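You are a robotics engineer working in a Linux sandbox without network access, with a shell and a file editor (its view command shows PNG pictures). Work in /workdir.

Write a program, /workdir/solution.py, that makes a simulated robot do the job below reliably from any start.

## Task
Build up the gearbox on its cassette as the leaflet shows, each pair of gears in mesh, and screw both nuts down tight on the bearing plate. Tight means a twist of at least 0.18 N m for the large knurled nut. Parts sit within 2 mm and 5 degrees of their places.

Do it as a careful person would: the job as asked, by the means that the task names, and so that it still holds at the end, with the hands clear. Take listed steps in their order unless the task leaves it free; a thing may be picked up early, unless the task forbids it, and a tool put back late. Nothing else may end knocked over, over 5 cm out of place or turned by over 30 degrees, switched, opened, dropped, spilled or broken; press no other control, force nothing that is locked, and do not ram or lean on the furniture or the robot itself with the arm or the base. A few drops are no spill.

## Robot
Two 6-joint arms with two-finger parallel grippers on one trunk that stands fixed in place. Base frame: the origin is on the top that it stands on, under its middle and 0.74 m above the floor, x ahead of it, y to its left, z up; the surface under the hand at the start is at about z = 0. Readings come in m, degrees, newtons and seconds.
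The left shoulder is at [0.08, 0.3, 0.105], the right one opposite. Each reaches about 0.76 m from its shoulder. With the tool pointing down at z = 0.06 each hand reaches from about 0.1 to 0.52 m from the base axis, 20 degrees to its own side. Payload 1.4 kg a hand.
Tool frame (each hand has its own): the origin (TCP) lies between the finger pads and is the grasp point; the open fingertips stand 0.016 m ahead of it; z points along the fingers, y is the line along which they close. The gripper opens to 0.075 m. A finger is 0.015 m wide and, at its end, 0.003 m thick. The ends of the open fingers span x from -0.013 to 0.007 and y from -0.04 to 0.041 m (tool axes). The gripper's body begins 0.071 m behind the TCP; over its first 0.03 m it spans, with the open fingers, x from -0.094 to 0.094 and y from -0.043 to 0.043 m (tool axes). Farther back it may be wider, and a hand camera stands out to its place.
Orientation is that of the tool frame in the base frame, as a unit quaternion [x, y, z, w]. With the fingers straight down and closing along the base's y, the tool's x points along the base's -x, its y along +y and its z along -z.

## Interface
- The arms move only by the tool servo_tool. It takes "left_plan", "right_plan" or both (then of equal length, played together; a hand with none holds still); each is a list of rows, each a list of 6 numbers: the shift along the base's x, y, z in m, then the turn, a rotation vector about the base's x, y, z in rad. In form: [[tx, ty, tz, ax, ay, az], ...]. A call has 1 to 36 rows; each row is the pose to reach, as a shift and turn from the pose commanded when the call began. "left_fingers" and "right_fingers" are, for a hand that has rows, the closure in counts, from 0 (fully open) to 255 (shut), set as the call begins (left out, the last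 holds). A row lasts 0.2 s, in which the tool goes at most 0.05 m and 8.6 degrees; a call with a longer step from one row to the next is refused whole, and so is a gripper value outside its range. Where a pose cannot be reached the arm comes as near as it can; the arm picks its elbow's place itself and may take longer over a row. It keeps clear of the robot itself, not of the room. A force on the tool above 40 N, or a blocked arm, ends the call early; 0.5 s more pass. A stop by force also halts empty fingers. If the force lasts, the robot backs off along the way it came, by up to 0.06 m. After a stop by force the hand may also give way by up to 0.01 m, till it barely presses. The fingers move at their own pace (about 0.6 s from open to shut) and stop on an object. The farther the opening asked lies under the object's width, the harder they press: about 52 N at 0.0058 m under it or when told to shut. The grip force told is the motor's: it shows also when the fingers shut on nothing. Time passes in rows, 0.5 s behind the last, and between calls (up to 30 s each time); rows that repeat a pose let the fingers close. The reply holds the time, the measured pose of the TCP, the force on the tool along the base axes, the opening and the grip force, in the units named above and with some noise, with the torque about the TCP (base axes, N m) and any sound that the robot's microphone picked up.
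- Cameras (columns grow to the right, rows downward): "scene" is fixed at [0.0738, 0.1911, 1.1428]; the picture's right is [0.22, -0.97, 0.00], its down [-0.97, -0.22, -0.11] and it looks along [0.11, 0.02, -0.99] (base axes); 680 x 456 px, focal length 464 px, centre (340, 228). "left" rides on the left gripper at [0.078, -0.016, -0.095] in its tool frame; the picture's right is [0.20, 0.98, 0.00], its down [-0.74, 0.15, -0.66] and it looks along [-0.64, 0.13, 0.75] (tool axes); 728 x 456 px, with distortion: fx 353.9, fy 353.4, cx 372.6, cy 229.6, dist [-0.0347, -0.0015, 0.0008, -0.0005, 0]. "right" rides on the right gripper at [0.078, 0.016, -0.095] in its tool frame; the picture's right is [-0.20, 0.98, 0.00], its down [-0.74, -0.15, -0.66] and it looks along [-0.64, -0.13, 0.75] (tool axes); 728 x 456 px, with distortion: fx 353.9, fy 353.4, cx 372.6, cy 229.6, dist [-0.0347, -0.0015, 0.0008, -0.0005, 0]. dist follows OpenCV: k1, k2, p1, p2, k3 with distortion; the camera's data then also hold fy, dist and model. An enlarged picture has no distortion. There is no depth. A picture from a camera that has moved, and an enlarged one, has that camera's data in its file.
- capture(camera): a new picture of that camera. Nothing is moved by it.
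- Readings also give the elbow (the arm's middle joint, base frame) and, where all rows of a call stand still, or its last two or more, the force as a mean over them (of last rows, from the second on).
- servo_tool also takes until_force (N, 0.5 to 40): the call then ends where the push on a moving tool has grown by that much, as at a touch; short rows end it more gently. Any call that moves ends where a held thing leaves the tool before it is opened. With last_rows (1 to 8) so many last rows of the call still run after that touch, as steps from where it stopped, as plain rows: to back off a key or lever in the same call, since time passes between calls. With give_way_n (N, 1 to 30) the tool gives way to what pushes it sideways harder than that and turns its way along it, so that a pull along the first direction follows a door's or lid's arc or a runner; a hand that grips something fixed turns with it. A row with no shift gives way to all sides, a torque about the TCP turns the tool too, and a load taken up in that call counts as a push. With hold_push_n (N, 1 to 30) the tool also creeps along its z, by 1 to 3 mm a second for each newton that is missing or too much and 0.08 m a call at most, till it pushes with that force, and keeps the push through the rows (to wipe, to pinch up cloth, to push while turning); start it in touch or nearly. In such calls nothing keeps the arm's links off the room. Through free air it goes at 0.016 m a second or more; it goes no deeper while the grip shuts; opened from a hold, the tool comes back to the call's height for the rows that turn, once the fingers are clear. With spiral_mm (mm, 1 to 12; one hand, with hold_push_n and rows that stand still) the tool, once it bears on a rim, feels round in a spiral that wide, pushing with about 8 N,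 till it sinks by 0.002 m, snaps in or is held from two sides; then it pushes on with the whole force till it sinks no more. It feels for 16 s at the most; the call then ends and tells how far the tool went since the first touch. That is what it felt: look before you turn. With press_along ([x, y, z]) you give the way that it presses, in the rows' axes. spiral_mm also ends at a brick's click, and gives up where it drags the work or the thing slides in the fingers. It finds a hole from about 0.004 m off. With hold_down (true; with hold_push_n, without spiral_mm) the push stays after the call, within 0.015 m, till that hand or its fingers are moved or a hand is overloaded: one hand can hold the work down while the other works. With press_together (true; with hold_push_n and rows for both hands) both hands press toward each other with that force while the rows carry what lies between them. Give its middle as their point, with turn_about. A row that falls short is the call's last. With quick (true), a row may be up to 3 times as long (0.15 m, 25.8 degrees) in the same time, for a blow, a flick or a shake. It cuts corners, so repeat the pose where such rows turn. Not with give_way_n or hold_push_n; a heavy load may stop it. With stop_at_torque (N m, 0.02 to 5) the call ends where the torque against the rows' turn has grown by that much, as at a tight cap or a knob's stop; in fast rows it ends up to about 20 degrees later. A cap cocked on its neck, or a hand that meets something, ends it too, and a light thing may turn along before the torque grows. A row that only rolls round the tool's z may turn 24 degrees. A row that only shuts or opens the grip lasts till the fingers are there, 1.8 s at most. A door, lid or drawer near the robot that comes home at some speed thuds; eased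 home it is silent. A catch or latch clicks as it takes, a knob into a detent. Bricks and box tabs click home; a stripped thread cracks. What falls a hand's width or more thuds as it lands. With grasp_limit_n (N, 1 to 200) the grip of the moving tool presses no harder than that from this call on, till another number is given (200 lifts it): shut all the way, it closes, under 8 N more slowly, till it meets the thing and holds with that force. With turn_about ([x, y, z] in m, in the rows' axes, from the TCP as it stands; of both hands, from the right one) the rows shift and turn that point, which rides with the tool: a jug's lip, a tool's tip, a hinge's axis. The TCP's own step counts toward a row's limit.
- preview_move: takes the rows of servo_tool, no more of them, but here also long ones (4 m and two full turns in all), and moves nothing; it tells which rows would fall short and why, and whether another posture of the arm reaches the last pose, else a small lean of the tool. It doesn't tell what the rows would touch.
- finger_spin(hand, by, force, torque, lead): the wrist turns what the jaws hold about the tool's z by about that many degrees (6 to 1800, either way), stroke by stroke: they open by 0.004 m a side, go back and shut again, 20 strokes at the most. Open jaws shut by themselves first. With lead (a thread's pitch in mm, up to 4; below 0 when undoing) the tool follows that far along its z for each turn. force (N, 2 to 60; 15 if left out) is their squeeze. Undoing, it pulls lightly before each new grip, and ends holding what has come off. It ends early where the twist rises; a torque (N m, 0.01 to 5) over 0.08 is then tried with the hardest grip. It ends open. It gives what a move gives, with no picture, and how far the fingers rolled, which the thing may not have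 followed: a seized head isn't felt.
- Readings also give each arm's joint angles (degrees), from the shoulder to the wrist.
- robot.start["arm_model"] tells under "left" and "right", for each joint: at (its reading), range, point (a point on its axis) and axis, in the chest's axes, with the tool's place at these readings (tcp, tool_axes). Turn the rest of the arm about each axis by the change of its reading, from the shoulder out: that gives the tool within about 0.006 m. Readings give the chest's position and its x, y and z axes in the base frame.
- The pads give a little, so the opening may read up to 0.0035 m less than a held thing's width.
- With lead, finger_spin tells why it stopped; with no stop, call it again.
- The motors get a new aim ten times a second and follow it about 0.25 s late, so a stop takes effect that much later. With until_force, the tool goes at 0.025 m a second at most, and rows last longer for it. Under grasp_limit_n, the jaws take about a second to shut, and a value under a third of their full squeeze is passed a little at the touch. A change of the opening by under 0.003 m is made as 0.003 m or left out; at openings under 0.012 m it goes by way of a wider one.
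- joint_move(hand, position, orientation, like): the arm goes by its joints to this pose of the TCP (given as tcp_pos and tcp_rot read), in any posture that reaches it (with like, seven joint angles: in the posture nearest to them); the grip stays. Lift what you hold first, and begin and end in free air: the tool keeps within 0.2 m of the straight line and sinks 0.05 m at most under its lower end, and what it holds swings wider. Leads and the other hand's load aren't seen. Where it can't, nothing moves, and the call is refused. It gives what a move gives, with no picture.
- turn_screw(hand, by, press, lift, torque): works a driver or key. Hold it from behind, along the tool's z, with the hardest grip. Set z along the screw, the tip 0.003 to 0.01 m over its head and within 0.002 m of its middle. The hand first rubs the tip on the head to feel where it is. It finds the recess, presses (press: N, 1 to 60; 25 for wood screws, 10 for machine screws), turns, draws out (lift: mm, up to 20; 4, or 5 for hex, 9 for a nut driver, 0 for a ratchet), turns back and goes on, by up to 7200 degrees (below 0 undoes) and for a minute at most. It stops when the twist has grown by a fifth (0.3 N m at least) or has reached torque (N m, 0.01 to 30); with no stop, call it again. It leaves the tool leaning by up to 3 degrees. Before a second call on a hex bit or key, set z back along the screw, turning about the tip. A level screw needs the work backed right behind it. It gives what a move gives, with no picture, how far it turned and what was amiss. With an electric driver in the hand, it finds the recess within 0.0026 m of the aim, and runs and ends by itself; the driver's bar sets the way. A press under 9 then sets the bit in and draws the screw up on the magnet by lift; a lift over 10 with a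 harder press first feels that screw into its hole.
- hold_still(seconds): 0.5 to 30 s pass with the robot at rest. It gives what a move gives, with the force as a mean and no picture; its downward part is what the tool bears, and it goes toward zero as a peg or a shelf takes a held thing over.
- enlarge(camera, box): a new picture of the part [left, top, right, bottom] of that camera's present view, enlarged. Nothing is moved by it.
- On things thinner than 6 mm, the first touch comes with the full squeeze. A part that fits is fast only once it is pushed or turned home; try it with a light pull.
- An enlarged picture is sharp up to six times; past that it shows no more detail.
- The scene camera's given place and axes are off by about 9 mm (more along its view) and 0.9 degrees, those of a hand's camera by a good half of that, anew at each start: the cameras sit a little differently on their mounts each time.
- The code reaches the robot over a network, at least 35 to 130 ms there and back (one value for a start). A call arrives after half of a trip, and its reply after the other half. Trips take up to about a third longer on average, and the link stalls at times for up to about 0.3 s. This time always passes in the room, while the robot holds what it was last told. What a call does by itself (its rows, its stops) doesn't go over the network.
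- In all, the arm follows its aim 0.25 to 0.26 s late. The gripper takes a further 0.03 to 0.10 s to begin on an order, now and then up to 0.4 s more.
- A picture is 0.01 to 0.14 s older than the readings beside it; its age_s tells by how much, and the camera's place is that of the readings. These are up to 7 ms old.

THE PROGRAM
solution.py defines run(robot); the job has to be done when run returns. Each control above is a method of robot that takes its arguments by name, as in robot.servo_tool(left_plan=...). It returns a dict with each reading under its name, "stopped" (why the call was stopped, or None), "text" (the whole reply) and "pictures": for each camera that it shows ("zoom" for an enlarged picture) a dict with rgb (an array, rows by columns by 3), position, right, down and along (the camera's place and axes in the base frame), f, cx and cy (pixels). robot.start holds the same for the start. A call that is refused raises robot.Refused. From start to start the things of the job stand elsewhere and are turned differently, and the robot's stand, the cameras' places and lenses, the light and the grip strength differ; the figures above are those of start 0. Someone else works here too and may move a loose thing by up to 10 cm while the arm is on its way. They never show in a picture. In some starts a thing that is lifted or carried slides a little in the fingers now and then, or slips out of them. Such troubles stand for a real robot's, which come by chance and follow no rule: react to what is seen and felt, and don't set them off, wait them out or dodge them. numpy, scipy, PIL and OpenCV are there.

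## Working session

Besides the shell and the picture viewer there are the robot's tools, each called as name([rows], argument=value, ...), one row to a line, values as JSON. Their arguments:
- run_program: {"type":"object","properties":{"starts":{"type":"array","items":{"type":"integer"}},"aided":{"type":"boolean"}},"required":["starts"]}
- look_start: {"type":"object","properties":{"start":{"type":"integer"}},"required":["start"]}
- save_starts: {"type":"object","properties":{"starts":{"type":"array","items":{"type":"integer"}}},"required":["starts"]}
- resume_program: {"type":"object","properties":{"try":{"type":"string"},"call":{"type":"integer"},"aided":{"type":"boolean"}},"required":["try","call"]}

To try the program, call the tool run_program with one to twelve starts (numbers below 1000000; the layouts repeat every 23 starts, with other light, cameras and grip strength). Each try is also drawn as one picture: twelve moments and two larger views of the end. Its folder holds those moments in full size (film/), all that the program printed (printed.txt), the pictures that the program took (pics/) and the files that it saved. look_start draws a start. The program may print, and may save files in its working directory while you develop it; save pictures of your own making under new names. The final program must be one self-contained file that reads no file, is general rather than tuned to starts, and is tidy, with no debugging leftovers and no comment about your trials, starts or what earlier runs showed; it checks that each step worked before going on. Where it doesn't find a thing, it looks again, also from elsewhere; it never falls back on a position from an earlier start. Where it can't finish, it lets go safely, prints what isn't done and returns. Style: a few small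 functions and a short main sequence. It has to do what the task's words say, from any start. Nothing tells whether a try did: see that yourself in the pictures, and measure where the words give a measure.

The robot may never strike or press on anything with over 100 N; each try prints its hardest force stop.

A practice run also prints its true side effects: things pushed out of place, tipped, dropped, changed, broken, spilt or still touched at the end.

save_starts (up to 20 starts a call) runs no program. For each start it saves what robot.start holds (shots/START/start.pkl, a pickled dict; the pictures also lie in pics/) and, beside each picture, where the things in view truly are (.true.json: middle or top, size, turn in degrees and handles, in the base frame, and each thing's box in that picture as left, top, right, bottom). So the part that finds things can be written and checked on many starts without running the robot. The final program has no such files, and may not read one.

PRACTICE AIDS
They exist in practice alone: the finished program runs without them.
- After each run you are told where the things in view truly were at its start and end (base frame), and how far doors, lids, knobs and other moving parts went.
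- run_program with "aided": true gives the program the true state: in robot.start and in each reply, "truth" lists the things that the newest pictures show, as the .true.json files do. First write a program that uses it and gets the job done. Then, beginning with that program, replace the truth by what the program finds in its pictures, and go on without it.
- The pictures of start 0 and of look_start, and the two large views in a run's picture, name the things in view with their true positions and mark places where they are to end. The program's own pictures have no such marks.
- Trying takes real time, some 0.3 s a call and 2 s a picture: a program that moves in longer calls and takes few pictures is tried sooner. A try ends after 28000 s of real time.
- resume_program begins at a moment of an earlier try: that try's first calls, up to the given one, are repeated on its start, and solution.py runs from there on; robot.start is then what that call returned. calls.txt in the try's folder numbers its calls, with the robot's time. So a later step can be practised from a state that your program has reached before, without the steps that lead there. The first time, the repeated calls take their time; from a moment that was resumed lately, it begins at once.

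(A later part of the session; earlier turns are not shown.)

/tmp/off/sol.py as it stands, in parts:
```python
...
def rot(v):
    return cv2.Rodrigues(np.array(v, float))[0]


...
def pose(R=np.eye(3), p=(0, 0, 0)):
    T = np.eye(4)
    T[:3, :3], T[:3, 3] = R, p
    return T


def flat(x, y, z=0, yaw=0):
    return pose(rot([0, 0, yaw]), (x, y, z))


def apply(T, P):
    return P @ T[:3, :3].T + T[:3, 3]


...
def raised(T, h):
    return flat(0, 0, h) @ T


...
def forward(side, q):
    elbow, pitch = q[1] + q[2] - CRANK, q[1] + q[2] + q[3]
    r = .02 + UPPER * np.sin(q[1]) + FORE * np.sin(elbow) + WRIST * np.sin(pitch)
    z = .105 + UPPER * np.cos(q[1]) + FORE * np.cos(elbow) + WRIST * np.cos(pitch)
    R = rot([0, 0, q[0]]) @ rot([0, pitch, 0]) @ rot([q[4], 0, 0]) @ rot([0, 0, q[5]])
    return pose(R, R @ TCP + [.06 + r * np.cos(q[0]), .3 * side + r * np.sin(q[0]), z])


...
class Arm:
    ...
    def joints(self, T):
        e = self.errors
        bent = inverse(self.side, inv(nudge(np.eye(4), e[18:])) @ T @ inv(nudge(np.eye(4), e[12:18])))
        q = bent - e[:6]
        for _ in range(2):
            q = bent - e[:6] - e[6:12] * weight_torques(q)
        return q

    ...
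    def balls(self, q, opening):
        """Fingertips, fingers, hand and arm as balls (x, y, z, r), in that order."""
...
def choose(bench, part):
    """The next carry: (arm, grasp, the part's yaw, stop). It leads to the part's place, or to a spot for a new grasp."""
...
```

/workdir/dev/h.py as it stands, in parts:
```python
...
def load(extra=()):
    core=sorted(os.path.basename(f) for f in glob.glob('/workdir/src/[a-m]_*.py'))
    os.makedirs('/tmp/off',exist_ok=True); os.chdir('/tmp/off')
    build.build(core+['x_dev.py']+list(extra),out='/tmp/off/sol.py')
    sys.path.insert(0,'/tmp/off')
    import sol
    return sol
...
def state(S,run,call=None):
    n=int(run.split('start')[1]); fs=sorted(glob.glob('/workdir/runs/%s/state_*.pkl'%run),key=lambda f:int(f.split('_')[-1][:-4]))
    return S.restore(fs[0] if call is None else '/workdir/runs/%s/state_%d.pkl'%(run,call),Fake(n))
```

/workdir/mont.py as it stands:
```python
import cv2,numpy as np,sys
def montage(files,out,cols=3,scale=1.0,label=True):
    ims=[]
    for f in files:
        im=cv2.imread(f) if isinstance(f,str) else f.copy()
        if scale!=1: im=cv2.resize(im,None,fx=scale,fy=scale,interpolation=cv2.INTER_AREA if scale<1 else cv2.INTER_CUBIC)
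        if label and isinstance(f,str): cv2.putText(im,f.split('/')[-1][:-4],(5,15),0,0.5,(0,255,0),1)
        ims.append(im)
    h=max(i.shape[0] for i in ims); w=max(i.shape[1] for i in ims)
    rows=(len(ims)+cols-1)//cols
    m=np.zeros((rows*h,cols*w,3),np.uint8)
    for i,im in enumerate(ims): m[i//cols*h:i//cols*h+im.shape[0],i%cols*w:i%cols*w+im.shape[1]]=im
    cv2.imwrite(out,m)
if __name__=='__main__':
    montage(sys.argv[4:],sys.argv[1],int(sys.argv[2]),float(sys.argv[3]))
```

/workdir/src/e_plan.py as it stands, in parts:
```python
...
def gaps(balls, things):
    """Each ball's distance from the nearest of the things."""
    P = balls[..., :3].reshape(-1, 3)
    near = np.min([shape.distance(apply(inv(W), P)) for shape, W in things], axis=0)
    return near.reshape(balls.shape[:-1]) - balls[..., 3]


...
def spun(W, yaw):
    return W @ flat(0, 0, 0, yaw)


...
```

```bash
cd /workdir; grep -ci "crack" runs/034_start3/log.txt; grep -n "=====\|SETBACK" runs/034_start4/log.txt | head -30; grep -n "out of reach" runs/034_start4/log.txt | head -3 | cut -c1-700; n=$(grep -n "out of reach" runs/034_start4/log.txt | head -1 | cut -d: -f1); sed -n "$((n-8)),$((n+8))p" runs/034_start4/log.txt | cut -c1-260
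```

```text
0
101:===== bearing call 88 t 175.3 cpu 42
134:===== bearing call 111 t 212.7 cpu 44
152:SETBACK the part is not in the fingers
192:===== input shaft call 156 t 266.7 cpu 48
260:===== output shaft call 205 t 338.2 cpu 56
319:===== white output gear call 245 t 398.7 cpu 57
361:===== yellow output gear call 277 t 441.3 cpu 59
400:===== yellow input gear call 307 t 484.3 cpu 62
409:SETBACK the left arm could not reach
418:SETBACK the left arm could not reach
427:SETBACK the left arm could not reach
436:SETBACK the left arm could not reach
445:SETBACK the left arm could not reach
454:SETBACK the left arm could not reach
463:SETBACK the left arm could not reach
472:SETBACK the left arm could not reach
481:SETBACK the left arm could not reach
490:SETBACK the left arm could not reach
499:SETBACK the left arm could not reach
508:SETBACK the left arm could not reach
511:===== END call 426 t 583.4 cpu 76
406:  t492.6 l [105.74 179.02  46.63] err [ 0.37 -0.86  9.78 -0.04 -0.25 -0.38] F [-0.2  0.7  1.1] w43.2 g 0.0  left hand out of reach, approached as far as the arm can: row 5 (row 5: the arm would meet the robot's body; short by 0.007 m and 0.0 degrees)
415:  t499.9 l [106.74 180.55  46.05] err [ 0.33  0.27  8.85 -0.   -0.01 -0.19] F [-0.4 -0.4  0.7] w43.2 g 0.0  left hand out of reach, approached as far as the arm can: row 5 (row 5: the arm would meet the robot's body; short by 0.006 m and 0.0 degrees)
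424:  t507.4 l [105.64 180.5   46.24] err [ 0.02 -0.07  8.23 -0.23  0.09 -0.14] F [ 0.7 -0.1  1.1] w43.2 g 0.1  left hand out of reach, approached as far as the arm can: row 5 (row 5: the arm would meet the robot's body; short by 0.006 m and 0.0 degrees)
assembly 0.52 [ 0.38  1.4   1.22  0.19  0.01 -0.15]
seat yellow output gear 0.67 [-0.03 -0.44 -1.03  0.66  0.51  0.  ]
===== yellow input gear call 307 t 484.3 cpu 62
choose yellow input gear left cost 2.1 lean 20 placed
route 0 18
  t488.6 l [105.34 178.59  65.52] err [ 0.13 -1.06  2.58 -0.22  0.19 -0.24] F [ 1.5 -1.1  1. ] w43.2 g 0.1 {'left_fingers': 107} 
found 0.67 [ 2.01 -0.14  0.6  -0.04 -0.06  0.  ]
  t491.0 l [105.94 179.03  65.33] err [-1.21  1.4  -0.42  0.46  0.04 -0.11] F [ 0.1 -0.6 -0.8] w43.2 g 0.0  
  t492.6 l [105.74 179.02  46.63] err [ 0.37 -0.86  9.78 -0.04 -0.25 -0.38] F [-0.2  0.7  1.1] w43.2 g 0.0  left hand out of reach, approached as far as the arm can: row 5 (row 5: the arm would meet the robot's body; short by 0.007 m and 0.0 degrees)
  t493.4 l [105.94 179.21  46.43] err [ 0.2   0.2  -0.2   0.21 -0.03  0.15] F [ 1.4 -0.7 -0.4] w43.2 g 0.1 relax 
  t494.4 l [106.39 181.04  62.24] err [-0.93  1.21 -3.37  0.15  0.12 -0.11] F [-1.1 -0.1 -1.4] w43.2 g 0.1  
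SETBACK the left arm could not reach
choose yellow input gear left cost 2.0 lean 20 placed
route 0 3
  t496.5 l [106.48 180.94  62.34] err [-0.83  1.11 -3.27  0.15  0.12 -0.11] F [-1.3  0.  -1.1] w43.2 g 0.1 {'left_fingers': 107} 
found 0.67 [ 0.3   0.14  0.3  -0.03 -0.01  0.  ]
  t498.3 l [106.48 180.84  62.44] err [-1.13  0.86 -3.47  0.19  0.14 -0.11] F [ 0.4 -0.9 -1. ] w43.2 g 0.0  
```

```bash
cd /workdir; grep -n "=====\|SETBACK" runs/034_start7/log.txt | head -30; n=$(grep -n "===== blue output" runs/034_start7/log.txt | head -1 | cut -d: -f1); sed -n "$n,$((n+50))p" runs/034_start7/log.txt | sed -E 's/ +/ /g' | cut -c1-260
```

```text
94:===== bearing call 85 t 166.2 cpu 42
132:===== bearing call 112 t 203.6 cpu 44
165:===== input shaft call 136 t 237.9 cpu 46
197:===== output shaft call 161 t 267.7 cpu 48
229:===== white output gear call 186 t 297.0 cpu 52
271:===== yellow output gear call 218 t 340.1 cpu 54
276:SETBACK the part is not where it was
317:===== yellow input gear call 254 t 389.8 cpu 57
354:===== red output gear call 281 t 426.1 cpu 59
393:===== red input gear call 308 t 459.8 cpu 60
430:===== blue output gear call 338 t 498.8 cpu 64
448:SETBACK the part is not in the fingers
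582:SETBACK the left arm was stopped on its way
683:SETBACK the part was not found
721:SETBACK no free way for the left arm
829:SETBACK the part was not found
844:SETBACK no free way for the left arm
943:SETBACK the part was not found
1051:SETBACK the part was not found
1154:SETBACK the part was not found
1247:SETBACK the part was not found
1351:SETBACK the part was not found
1455:SETBACK the part was not found
1458:===== END call 1782 t 2665.3 cpu 708
===== blue output gear call 338 t 498.8 cpu 64
choose blue output gear left cost 2.6 lean 40 placed
route 1 46
 t505.5 l [ 310.71 -254.84 52.79] err [ 2.24 3.01 -11.03 1.32 0.41 0.06] F [ 2.5 -4.6 0.5] w47.0 g 0.0 {'left_fingers': 97} 
found 0.55 [ 1.82 -1.61 2.01 -0.13 0.02 -0. ]
 t506.4 l [ 311.94 -256.12 59.65] err [ 0.17 1.96 0.56 0.17 -0.29 0.03] F [-1.4 3.4 -1.1] w47.0 g 0.0 
 t508.2 l [ 311.76 -256.38 29.09] err [ -0.39 2.28 -11.74 1.23 0.25 -0.1 ] F [ 2. -4.5 -0.3] w47.0 g 0.0 
 miss [ 0.54 2.45 -8.18 0.71 0.4 0.07]
 t509.2 l [ 312.28 -258.74 29.65] err [ 1.21 2.12 -11.36 1.1 0.48 -0.11] F [-0.7 0.8 -0.8] w47.0 g 0.0 
 miss [ 1.06 0.09 -1.62 0.12 0.17 0.04]
 t510.2 l [ 311.32 -259.54 28.51] err [ 2.17 1.91 -9.46 1.01 0.7 0.15] F [ 1.9 -4.8 1.1] w47.0 g 0.0 
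 miss [ 0.1 -0.7 1.23 0.01 0.11 -0.06]
 t511.2 l [ 310.76 -258.37 24.97] err [ 1.72 2.47 -12.01 1.11 0.72 0.17] F [ 1.3 -4.8 1. ] w47.0 g 0.7 
 miss [-0.46 0.47 -2.31 0.1 0.05 -0.03]
 t512.1 l [ 310.96 -258.06 24.48] err [ 0.17 2.05 -10.99 0.81 0.59 0.02] F [ 1.9 -2.4 -0.8] w47.0 g 0.1 
 miss [-0.26 0.78 -2.8 0.1 0.05 -0.03]
 t513.7 l [ 310.45 -257.65 24.91] err [ -0.4 3.03 -12.81 1.03 0.66 0.1 ] F [ 1.3 -0.3 0.1] w37.8 g 53.8 {'left_fingers': 255} 
 t514.9 l [ 310.33 -256.48 66.1 ] err [-1.69 2.61 -3.26 0.33 0.27 -0.04] F [-2.2 6.8 -1.8] w37.8 g 53.4 
SETBACK the part is not in the fingers
 t515.8 l [ 310.53 -256.38 66.4 ] err [-1.48 2.72 -2.96 0.34 0.27 -0.05] F [-1.5 4.3 -2.5] w37.8 g 53.6 
route 0 38
 t521.0 l [290.37 -60.76 245.88] err [ 3.07 -1.89 -12.46 1.99 -0.78 -0.26] F [ 3.1 -1.6 -0.8] w37.8 g 53.7 {'left_fingers': 255} 
view 0 [-36.72 30.27 56.07 82.9 48.43 -70.9 ]
route 0 11
 t524.1 l [183.59 -39.92 311.39] err [ 2.02 0.34 -5.16 1.27 0.7 0.25] F [ 2.3 -0.4 0.9] w37.8 g 53.2 {'left_fingers': 255} 
view 1 [ -46.34 -2.89 85.63 68.01 43.75 -111.6 ]
route 0 76
 t533.3 l [265.3 112.4 262.53] err [-0.49 -3. -3.73 -0.29 1.39 0.42] F [ 0.7 -1.9 0.7] w37.8 g 53.8 {'left_fingers': 255} 
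 t534.6 l [267.66 111.6 268.24] err [-0.65 -2.18 -3.69 -0.43 1.51 0.47] F [ 0.7 -1.5 0. ] w37.8 g 54.2 {'left_fingers': 255} 
view 2 [-63.37 -14.82 94.84 79.23 -22.07 107.53]
assembly 0.59 [ 0.05 0.23 1.07 0.05 -0.02 -0.05]
seat blue output gear 0.17 [-0.19 0.02 4.58 -0.22 -0.22 -0. ]
route 0 74
 t544.3 l [283.45 -92.04 289.72] err [-1.88 2.62 -7.03 1.86 -0.09 0.14] F [-4.5 3.7 -5.5] w37.8 g 53.6 {'left_fingers': 255} 
 t545.5 l [286.89 -94.4 292.21] err [-2.08 2.63 -6.51 1.88 -0.47 -0.09] F [-2.5 1.7 -2.7] w37.8 g 54.2 {'left_fingers': 255} 
view 3 [ -44.06 21.02 56.19 72.55 32.6 -101.64]
route 0 22
 t551.3 l [466.56 149.55 278.3 ] err [-0.5 -0.81 -2.45 1.66 -0.09 0.22] F [-0.2 0. 0.3] w37.8 g 54.2 {'left_fingers': 255} 
view 4 [ 0.81 24.22 62.65 74.95 52.54 -88.08]
assembly 0.8 [ 0.3 0.37 1.3 0.06 -0.02 -0.01]
seat blue output gear 0.18 [-0.08 -0.03 3.42 -0.01 -0.02 -0. ]
route 0 29
 t558.4 l [ 167.63 -112.91 285.67] err [ 3.31 -0.56 -7.68 1.47 0.56 0.01] F [ 2.7 -1.8 0.1] w37.8 g 54.1 {'left_fingers': 255} 
view 5 [ -54.63 13.38 73.86 64.95 46.42 -101.24]
route 1 87
 t568.5 l [300.09 115.91 334.02] err [-0.51 -1.45 -6.11 0.07 1.85 -0.01] F [ 1.4 -1.4 0.4] w37.8 g 53.4 {'left_fingers': 255} 
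 t570.9 l [302.31 129.13 282.91] err [-0.49 -1.58 -6.89 0.14 1.96 0.12] F [ 1. -1.9 0.6] w37.8 g 54.0 {'left_fingers': 255} 
view 6 [-65.67 -14.6 105.58 69.81 -49.7 109.47]
assembly 0.72 [ 1.18 -0.39 0.74 -0.01 -0.01 -0.02]
seat blue output gear 0.2 [ 0.23 -0.02 5.62 -0.12 0.07 -0. ]
 identified BLOCK 0.85 [422.22 274.8 1.04] 1.0
```

```bash
cd /workdir; ls runs/034_start7/v*take_blue* runs/034_start4/v*bearing* ; grep -n "blue output" runs/034_start7/printed.txt | head -3; sed -n 135,160p runs/034_start4/log.txt | sed -E 's/ +/ /g' | cut -c1-230; sed -n 575,584p runs/034_start7/log.txt | sed -E 's/ +/ /g' | cut -c1-400; python3 -c "
import pickle
T=pickle.load(open('dev/truths.pkl','rb'))
for t in T[7]: print(t['name'],t['centre'],t['size'],t['yaw'])
"
```

```text
runs/034_start4/v003_take_bearing.jpg
runs/034_start4/v004_hand_bearing.jpg
runs/034_start4/v005_hand_bearing.jpg
runs/034_start4/v009_take_bearing.jpg
runs/034_start4/v012_take_bearing.jpg
runs/034_start4/v013_hand_bearing.jpg
runs/034_start4/v014_hand_bearing.jpg
runs/034_start7/v058_take_blue_output_gear.jpg
2:blue output gear: the part is not in the fingers; trying again
3:blue output gear: the left arm was stopped on its way; trying again
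4:blue output gear: the part was not found; trying again
choose bearing left cost 1.3 lean 0 placed
route 0 15
 t216.6 l [411.57 241.43 57.77] err [-1.75 0.17 1.79 0.14 -0.53 -0.39] F [-2.3 0.6 -0.4] w50.4 g 0.0 {'left_fingers': 84} 
found 0.7 [-0.21 -0.69 -4.13 0.01 0.09 0. ]
 identified NUT 0.57 [445.96 147.04 -3.46] 1.0
 t218.6 l [412.55 239.83 55.53] err [ 0.1 1.19 5.8 0. -0.73 0.05] F [1.4 0.3 1.3] w50.4 g 0.1 
 t220.4 l [413.8 239.34 30.5 ] err [ 1.62 0.65 5.8 0. -0.73 0.05] F [-0.1 0.5 1.2] w50.4 g 0.1 
 miss [ 0.74 0.34 2.29 0.33 -0.36 0.13]
 t221.6 l [412.45 239.74 22.1 ] err [ 0.91 0.97 5.17 0.46 -0.59 0.22] F [ 0.6 -0.3 0.8] w50.4 g 0.1 
 miss [-0.62 0.74 -0.11 0.24 0.11 0.12]
 t222.6 l [412.92 238.27 19.57] err [ 0.95 0.15 6.56 0.21 -0.59 0.1 ] F [ 0.2 -0.2 0.4] w50.4 g 0.1 
 miss [-0.14 -0.73 1.36 -0.22 0.02 -0.1 ]
 t223.6 l [413.59 238.57 17.96] err [ 1.56 -0.05 6.06 0.05 -0.69 0.13] F [ 0.3 -0.2 1.3] w50.4 g 0.1 
 miss [ 0.53 -0.43 -0.25 -0.23 -0.09 0.01]
 t225.3 l [413.78 238.48 17.96] err [ 0.84 0.12 2.55 0.02 -0.39 0.14] F [0.3 0.8 2.1] w30.8 g 50.5 {'left_fingers': 255} 
 t226.6 l [411.13 238.75 46.02] err [-2.66 0.44 -7.89 0.35 1.05 0.12] F [-1.3 0.7 -0.5] w0.0 g 36.7 stopped in row 3 (left hand): the held thing left the tool; the commanded pose is now the measured one
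 t227.4 l [411.43 238.85 45.62] err [ 0.3 0.1 -0.4 0.11 -0.01 -0. ] F [ 0.2 1. -0.2] w0.0 g 36.5 relax 
SETBACK the part is not in the fingers
 t228.4 l [411.43 238.85 45.62] err [ 0.3 0.1 -0.4 0.11 -0.01 -0. ] F [ 0.2 0.5 -0.7] w0.0 g 36.2 
route 0 45
 t234.8 l [442.36 330.22 300.56] err [ 1.98 0.99 -6.45 0.45 0.83 -0.37] F [ 1.3 0.5 -0.1] w0.0 g 36.2 {'left_fingers': 255} 
view 0 [ 19.5 7.9 67.12 83.28 25.05 -111.71]
assembly 0.8 [0.29 0.47 0.21 0.06 0.03 0.03]
seat bearing 0.18 [-0.02 0.04 -1.25 0.21 0.14 -0. ]
 identified BEARING 0.73 [411.32 239.92 2.79] 1.0
choose bearing left cost 1.3 lean 0 placed
view 16 [ 5.17 -22.51 117.07 59.36 -43.27 110.39]
route 0 67
 t774.7 l [ 162.78 -136.49 363.11] err [ 4.33 0.42 -5.84 1.01 -1.14 0.94] F [-1.8 2.4 -4. ] w37.8 g 52.4 {'left_fingers': 255} 
view 17 [-56. 20.39 51.22 66.51 50.57 -87.86]
route 0 65
 t779.3 l [234.38 3.71 256.18] err [ -68.4 -263.71 34.8 -60.94 33.02 92.06] F [-0.1 0.1 -0.6] w0.0 g 41.6 {'left_fingers': 255} heard: thud | stopped in row 14 (left hand): the held thing left the tool; the commanded pose is now the measured one
 t780.1 l [233.99 3.51 256.18] err [-0.4 -0.2 0. 0.02 0.05 -0.17] F [-0.3 0.9 -0.6] w0.0 g 41.8 relax 
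SETBACK the left arm was stopped on its way
route 0 41
 t786.0 l [328.97 134.16 266. ] err [ 2.19 -0.19 -1.7 0.62 -0.56 -0.28] F [1.3 0.4 0.9] w0.0 g 41.1 {'left_fingers': 255} 
ball bearing [0.213, 0.077, 0.005] [0.032, 0.032, 0.01] -178.0
ball bearing [0.187, 0.273, 0.005] [0.032, 0.032, 0.01] -10.0
input shaft [0.269, 0.276, 0.054] [0.029, 0.03, 0.109] -60.0
output shaft [0.419, 0.247, 0.059] [0.022, 0.022, 0.109] -123.0
white banded output gear [0.193, 0.166, 0.01] [0.07, 0.07, 0.019] 27.0
yellow banded output gear [0.335, -0.134, 0.01] [0.062, 0.062, 0.019] -174.0
yellow banded input gear [0.406, 0.164, 0.01] [0.037, 0.038, 0.019] 168.0
red banded output gear [0.421, -0.025, 0.01] [0.054, 0.054, 0.019] -127.0
red banded input gear [0.456, 0.461, 0.01] [0.046, 0.046, 0.019] 146.0
blue banded output gear [0.321, -0.266, 0.01] [0.048, 0.047, 0.019] 167.0
blue banded input gear [0.254, 0.491, 0.01] [0.052, 0.052, 0.019] 2.0
bearing plate [0.214, -0.015, 0.006] [0.168, 0.04, 0.012] 171.0
large knurled nut [0.436, 0.091, 0.008] [0.026, 0.026, 0.015] -129.0
large knurled nut [0.469, -0.136, 0.008] [0.026, 0.026, 0.015] 156.0
shaft block [0.434, 0.27, 0.012] [0.104, 0.044, 0.024] -123.0
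gearbox leaflet [0.631, 0.108, 0.133] [0.42, 0.193, 0.265] -90.0
```

```bash
cd /workdir; python3 mont.py view/a.png 2 0.9 runs/034_start7/v058_take_blue_output_gear.jpg runs/034_start4/v009_take_bearing.jpg runs/034_start4/v012_take_bearing.jpg runs/034_start7/film/*11*.png 2>&1 | tail -1; ls runs/034_start7/film | head -20; cat build.py; cat dev/h.py
```

```text
00_0s.png
01_72s.png
02_151s.png
03_251s.png
04_399s.png
05_617s.png
06_868s.png
07_1135s.png
08_1415s.png
09_1761s.png
10_2173s.png
11_2665s.png
import sys,re
def build(files,dev=True,out='/workdir/solution.py'):
    s=''
    for f in files:
        for l in open('/workdir/src/'+f):
            if re.match(r'from [a-z]_\w+ import \*',l): continue
            if not dev and l.rstrip().endswith('# DEV'): continue
            s+=l
    s=re.sub(r'\n{4,}','\n\n\n',s)
    open(out,'w').write(s)
if __name__=='__main__':
    import glob,os
    core=sorted(os.path.basename(f) for f in glob.glob('/workdir/src/[a-m]_*.py'))
    if sys.argv[1:]==['final']: build(core,False)
    else: build(core+['x_dev.py']+sys.argv[1:])
import sys,os,pickle,time
sys.path.insert(0,'/workdir')
import build,glob
def load(extra=()):
    core=sorted(os.path.basename(f) for f in glob.glob('/workdir/src/[a-m]_*.py'))
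    os.makedirs('/tmp/off',exist_ok=True); os.chdir('/tmp/off')
    build.build(core+['x_dev.py']+list(extra),out='/tmp/off/sol.py')
    sys.path.insert(0,'/tmp/off')
    import sol
    return sol
class Fake:
    def __init__(s,n): s.start=pickle.load(open('/workdir/shots/%d/start.pkl'%n,'rb'))
import cv2,json,numpy as np
def kept(S,run):
    K,more=pickle.load(open('/workdir/runs/%s/kept.pkl'%run,'rb'))
    files=sorted(glob.glob('/workdir/runs/%s/pics/*_zoom.png'%run))
    for k in K: k['file']=files[k['n']-1]
    return K,more
def pic(S,k):
    j=json.load(open(k['file'][:-3]+'json')); j['rgb']=cv2.imread(k['file'])[...,::-1].copy()
    p=S.Picture(j); p.pose=k['pose']; p.free=cv2.imdecode(k['free'],0); return p
RUNS=['028_start4','028_start16','029_start3','029_start8','029_start13','029_start21','029_start35','029_start38']
TRUTH=pickle.load(open('/workdir/dev/truths.pkl','rb'))
def bench_of(S,run):
    K,more=kept(S,run); n=int(run.split('start')[1]); b=S.Bench(Fake(n)); b.cassette=more['K']
    for a,(e,m,s) in zip(b.arms,more['arms']): a.errors,a.mount,a.sightings=e,m,s
    arms={a.name:a for a in b.arms}
    for k in K: k['pose']=arms[k['arm']].tool(k['q'])@arms[k['arm']].mount
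    return b,K,TRUTH[n%23]
def state(S,run,call=None):
    n=int(run.split('start')[1]); fs=sorted(glob.glob('/workdir/runs/%s/state_*.pkl'%run),key=lambda f:int(f.split('_')[-1][:-4]))
    return S.restore(fs[0] if call is None else '/workdir/runs/%s/state_%d.pkl'%(run,call),Fake(n))
```

View /workdir/view/a.png

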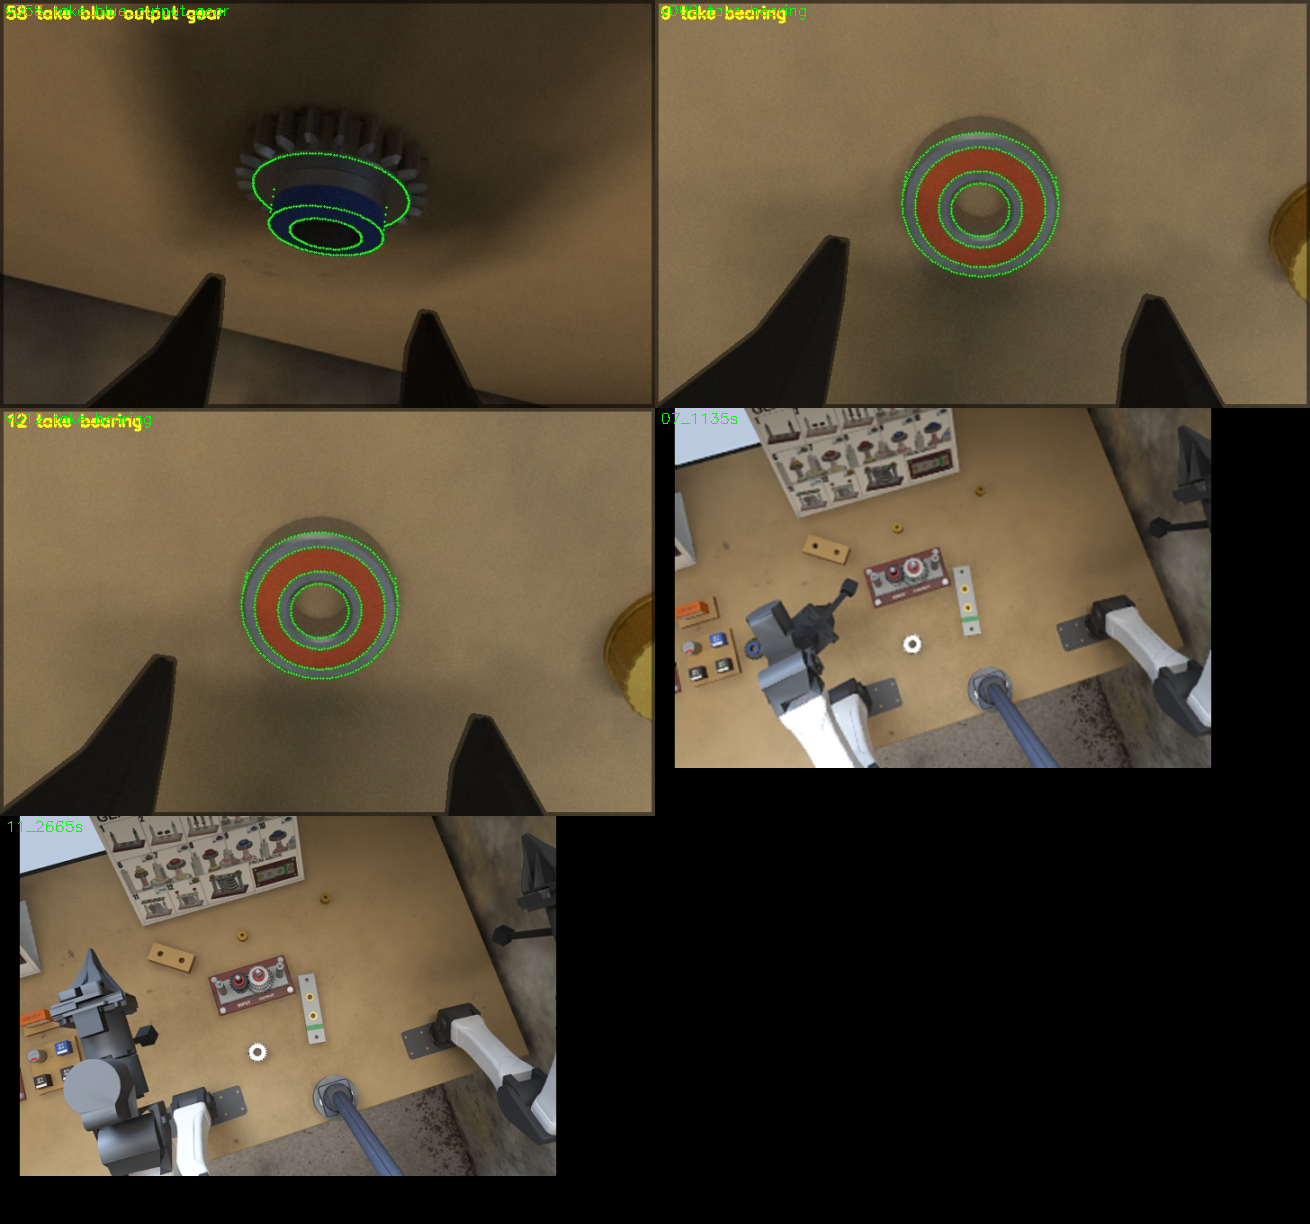

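```bash
cd /workdir; cat > dev/r1.py <<'E'
from h import *
S=load(); b=state(S,'034_start4',307); part=b.loose[0]
arm,G,yaw,stop=S.choose(b,part)
T=S.spun(part.pose,yaw)@G
for h in (0,.01,.035):
    q=arm.joints(S.raised(T,h)); B=arm.balls(q,.043); g=S.gaps(B,[(S.STAND,np.eye(4))])
    i=np.argsort(g)[:4]
    print(h,q/S.DEG,[(int(k),round(g[k]*1e3),(B[k]*1e3).round().tolist()) for k in i],len(B))
    Tn=S.forward(1,q); print(Tn[:3,3], Tn[:3,:3].T.round(2).tolist())
    Tt=S.inv(S.flat(.06,.3,.105,q[0]))@Tn; print('cam in upper',(S.inv(S.pose(S.rot([0,q[1],0]),(.02,0,0)))@Tt@arm.given_mount)[:3,3],'wrist',S.apply(Tt,-S.TCP), 'cam', (Tn@arm.given_mount)[:3,3])
E
cd dev; python3 r1.py; grep -h "would meet\|out of reach" ../runs/*/log.txt | sed -E 's/.*left hand|.*right hand//' | sed -E 's/[0-9.]+/N/g' | sort | uniq -c | sort -rn | head; grep -l "would meet" ../runs/*/log.txt
```

```text
0 [-73.67 -36.88 150.93  55.88 -14.34 -54.98] [(85, 10, [96.0, 217.0, 93.0, 10.0]), (36, 10, [102.0, 217.0, 82.0, 13.0]), (4, 13, [111.0, 203.0, 21.0, 2.0]), (8, 13, [109.0, 204.0, 29.0, 3.0])] 99
[0.1  0.18 0.03] [[-0.91, 0.29, -0.3], [0.3, 0.95, -0.0], [0.29, -0.09, -0.95]]
cam in upper [ 0.04 -0.09 -0.05] wrist [0.12 0.   0.09] cam [0.   0.19 0.09]
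0.01 [-73.6  -37.37 148.8   58.47 -14.33 -54.91] [(85, 10, [96.0, 217.0, 103.0, 10.0]), (36, 10, [102.0, 217.0, 92.0, 13.0]), (0, 16, [113.0, 202.0, 23.0, 2.0]), (4, 16, [111.0, 203.0, 31.0, 2.0])] 99
[0.1  0.18 0.04] [[-0.91, 0.29, -0.3], [0.3, 0.95, -0.0], [0.29, -0.09, -0.95]]
cam in upper [ 0.05 -0.09 -0.04] wrist [ 0.12 -0.    0.1 ] cam [0.   0.19 0.1 ]
0.035 [-73.42 -37.97 143.31  64.51 -14.29 -54.72] [(85, 10, [96.0, 217.0, 128.0, 10.0]), (36, 10, [102.0, 217.0, 117.0, 13.0]), (90, 17, [34.0, 201.0, 148.0, 16.0]), (30, 18, [105.0, 213.0, 102.0, 10.0])] 99
[0.1  0.18 0.06] [[-0.91, 0.28, -0.3], [0.3, 0.95, -0.0], [0.29, -0.09, -0.95]]
cam in upper [ 0.07 -0.09 -0.02] wrist [0.12 0.   0.13] cam [0.   0.19 0.13]
     12  out of reach, approached as far as the arm can: row N (row N: the arm would meet the robot's body; short by N m and N degrees)
      4  out of reach, approached as far as the arm can: row N (row N: joint N at its end (N is at the shoulder); short by N m and N degrees)
      2  out of reach, approached as far as the arm can: row N (row N: the arm would meet the robot's body; short by N m and N degrees) | left joints allow a turn about the tool's z of: [N, N]
      1  out of reach, approached as far as the arm can: row N (row N: the arm would meet the other arm; short by N m and N degrees)
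../runs/013_start7/log.txt
../runs/018_start7/log.txt
../runs/034_start4/log.txt
```

```bash
cd /workdir; cat sub.py; cat dev/k2.py; cat dev/k1.py
```

```text
def sub(f,a,b):
    s=open('/workdir/src/'+f).read(); assert s.count(a)==1,(f,s.count(a),a); open('/workdir/src/'+f,'w').write(s.replace(a,b))
def between(f,a,b,new):
    s=open('/workdir/src/'+f).read(); i=s.index(a); j=s.index(b,i+1) if b else len(s); open('/workdir/src/'+f,'w').write(s[:i]+new+s[j:])
# flow test with a perfect fake robot and blind vision
from k1 import *
from scipy.spatial.transform import Rotation as Ro
img=cv2.imread('/workdir/start0/pics/000_left.png')[:453,:,::-1].copy()
class Rob:
    class Refused(Exception): pass
    def __init__(s,k):
        s.start=Fake(k).start; s.r=dict(s.start); s.r.update(text='',stopped=None); s.calls=0; s.n=0; s.rows=0
        s.T={n:S.forward(sd,S.PARK) for n,sd in (('left',1),('right',-1))}; s.w={'left':0,'right':0}
    def rep(s):
        s.calls+=1
        for n,T in s.T.items():
            s.r[n+'_tcp_pos']=list(T[:3,3]); s.r[n+'_tcp_rot']=list(Ro.from_matrix(T[:3,:3]).as_quat()); s.r[n+'_grip_width']=s.w[n]
        s.r['t']=s.rows*.2+s.calls*.6
        return dict(s.r)
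    def servo_tool(s,**k):
        s.r['stopped']=None
        for n in s.T:
            if n+'_plan' in k:
                rows=np.array(k[n+'_plan']); s.rows+=len(rows); assert 0<len(rows)<=36
                P=[s.T[n]]+[S.nudge(s.T[n],r) for r in rows]
                for A,B in zip(P,P[1:]):
                    d=S.delta(B,A); assert norm(d[:3])<.05 and norm(d[3:])<8.6*DEG,d
                s.T[n]=P[-1]
                if n+'_fingers' in k: s.w[n]=.075*(1-k[n+'_fingers']/255) or (s.part.width-.001 if s.part else 0)
                if 'stop_at_torque' in k:
                    s.n+=1
                    if s.n%13==0: s.r['stopped']='torque'; s.r[n+'_torque']=[0,0,.4]
        return s.rep()
    def joint_move(s,**k): s.r['stopped']=None; return s.rep()
    def enlarge(s,**k):
        s.calls+=1
        return dict(pictures=dict(zoom=dict(rgb=img,f=354,cx=364,cy=226,right=[1,0,0],down=[0,1,0],along=[0,0,1],position=[0,0,0])))
k=int(sys.argv[1]); b=truth_bench(k); R=Rob(k); R.part=None
for a in b.arms: a.robot=R; a.read(R.rep()); a.aim=a.reading; a.goal=a.q
b.busy=b.arms[0]
if len(sys.argv)>2:
    b.loose[0].pose=None; b.loose[1].pose=None
    for sv in (False,True): b.surveyed=sv; S.search(b,b.loose,None if not sv else np.array([.3,.1,0]))
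    sys.exit()
real=S.fit,S.slide
def fit(p,sh,g,*a): real[0](p,sh,g,*a); return g,np.eye(6),.8
def slide(p,sh,ps,m,*a): real[1](p,sh,ps[:1],m,*a); return ps[len(ps)//2]@S.flat(0,0,0)
S.fit,S.slide,S.coloured=fit,slide,lambda *a:True
S.blobs=lambda *a:[]; S.spy=lambda *a:0; S.checkpoint=lambda *a:0
S.catch_thread=(lambda f:(lambda *a:f(*a) or True))(S.catch_thread)
for p in list(b.loose):
    if p.pose is None: b.add(p); continue
    R.part=p; t0=time.time(); c0=R.calls; S.mount(b,p); print(p.name,R.calls-c0,round(R.r['t']),round(time.time()-t0,1),flush=True)
b.park()
# offline kinematic walk through all layouts: choose + routes
from h import *
S=load(); import numpy as np,time
from numpy.linalg import inv,norm
DEG=S.DEG
def truth_bench(k):
    b=S.Bench(Fake(k)); pool=list(TRUTH[k]); lf=[x for x in pool if x['name']=='gearbox leaflet']
    L=S.flat(*lf[0]['centre'][:2],0,lf[0]['yaw']*DEG); K=L@S.flat(0,-.319)
    KS=json.load(open('/workdir/dev/cass.json')) if os.path.exists('/workdir/dev/cass.json') else {}
    if str(k) in KS: K=S.flat(*KS[str(k)][:2],0,KS[str(k)][2]*DEG)
    b.cassette=K; b.span=[K[1,3]]; b.surveyed=True; b.arms.sort(key=lambda a:-a.side*K[1,3])
    b.furniture=[(S.LEAFLET,L@S.flat(0,-.0965)@S.LEANING)]+[(S.BLOCK,S.flat(*x['centre'][:2],0,x['yaw']*DEG)) for x in pool if x['name']=='shaft block']
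    for p in b.loose:
        t=[t for t in pool if all(w in t['name'].split() for w in p.name.split()) and not(p.name=='bearing' and 'plate' in t['name'])]
        if t:
            t=t[0]; pool.remove(t); p.pose=S.flat(*t['centre'][:2],t['foot_top_z'][0],t['yaw']*DEG)@S.flat(-.004*(p.name=='plate'),0); b.span.append(p.pose[1,3])
            if 'shaft' in p.name and t['foot_top_z'][1]<.05: p.pose=S.flat(*t['centre'][:2],0,t['yaw']*DEG)@p.shape.rests[1]
    for a in b.arms: a.sightings=[0]*20; a.goal=S.PARK
    return b
if __name__=='__main__':
  for k in map(int,sys.argv[1:]):
    b=truth_bench(k); out=[]; t0=time.time()
    def go(arm,T,op):
        q=T if T.ndim==1 else arm.joints(T); n=len(S.route(arm,q,op,b.obstacles(arm))); arm.goal=q; return n
    for p in list(b.loose):
        o=''
        try:
            while p.pose is not None:
                arm,G,yaw,stop=S.choose(b,p); st=S.whereabouts(b,p,S.OPEN_BY)
                o+='%s%d'%('' if arm is b.arms[0] else 'X',round(np.arccos(-G[2,2])/DEG))
                go(arm,S.raised(S.spun(st.pose,yaw)@G,st.lift),st.opening); arm.load=(p,inv(G))
                y=S.best_yaw(arm,p,stop,G,b.obstacles(arm))[1]
                go(arm,S.raised(S.spun(stop.pose,y),stop.lift)@G,p.width); arm.load=None; p.pose=stop.pose
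                if stop.placed:
                    if p.name=='nut': o+='s%d'%round(-stop.swing[0]/DEG)
                    break
                o+='>'
            else: o='?'
        except S.Setback as e: o+='#'+str(e)[:12]; b.arms[0].load=b.arms[1].load=None
        out.append(o); b.add(p)
    try: go(b.arms[0],S.PARK,0)
    except S.Setback: out.append('#park')
    print(k,b.cassette[:2,3],' '.join('%3s'%o for o in out),round(time.time()-t0),flush=True)
```

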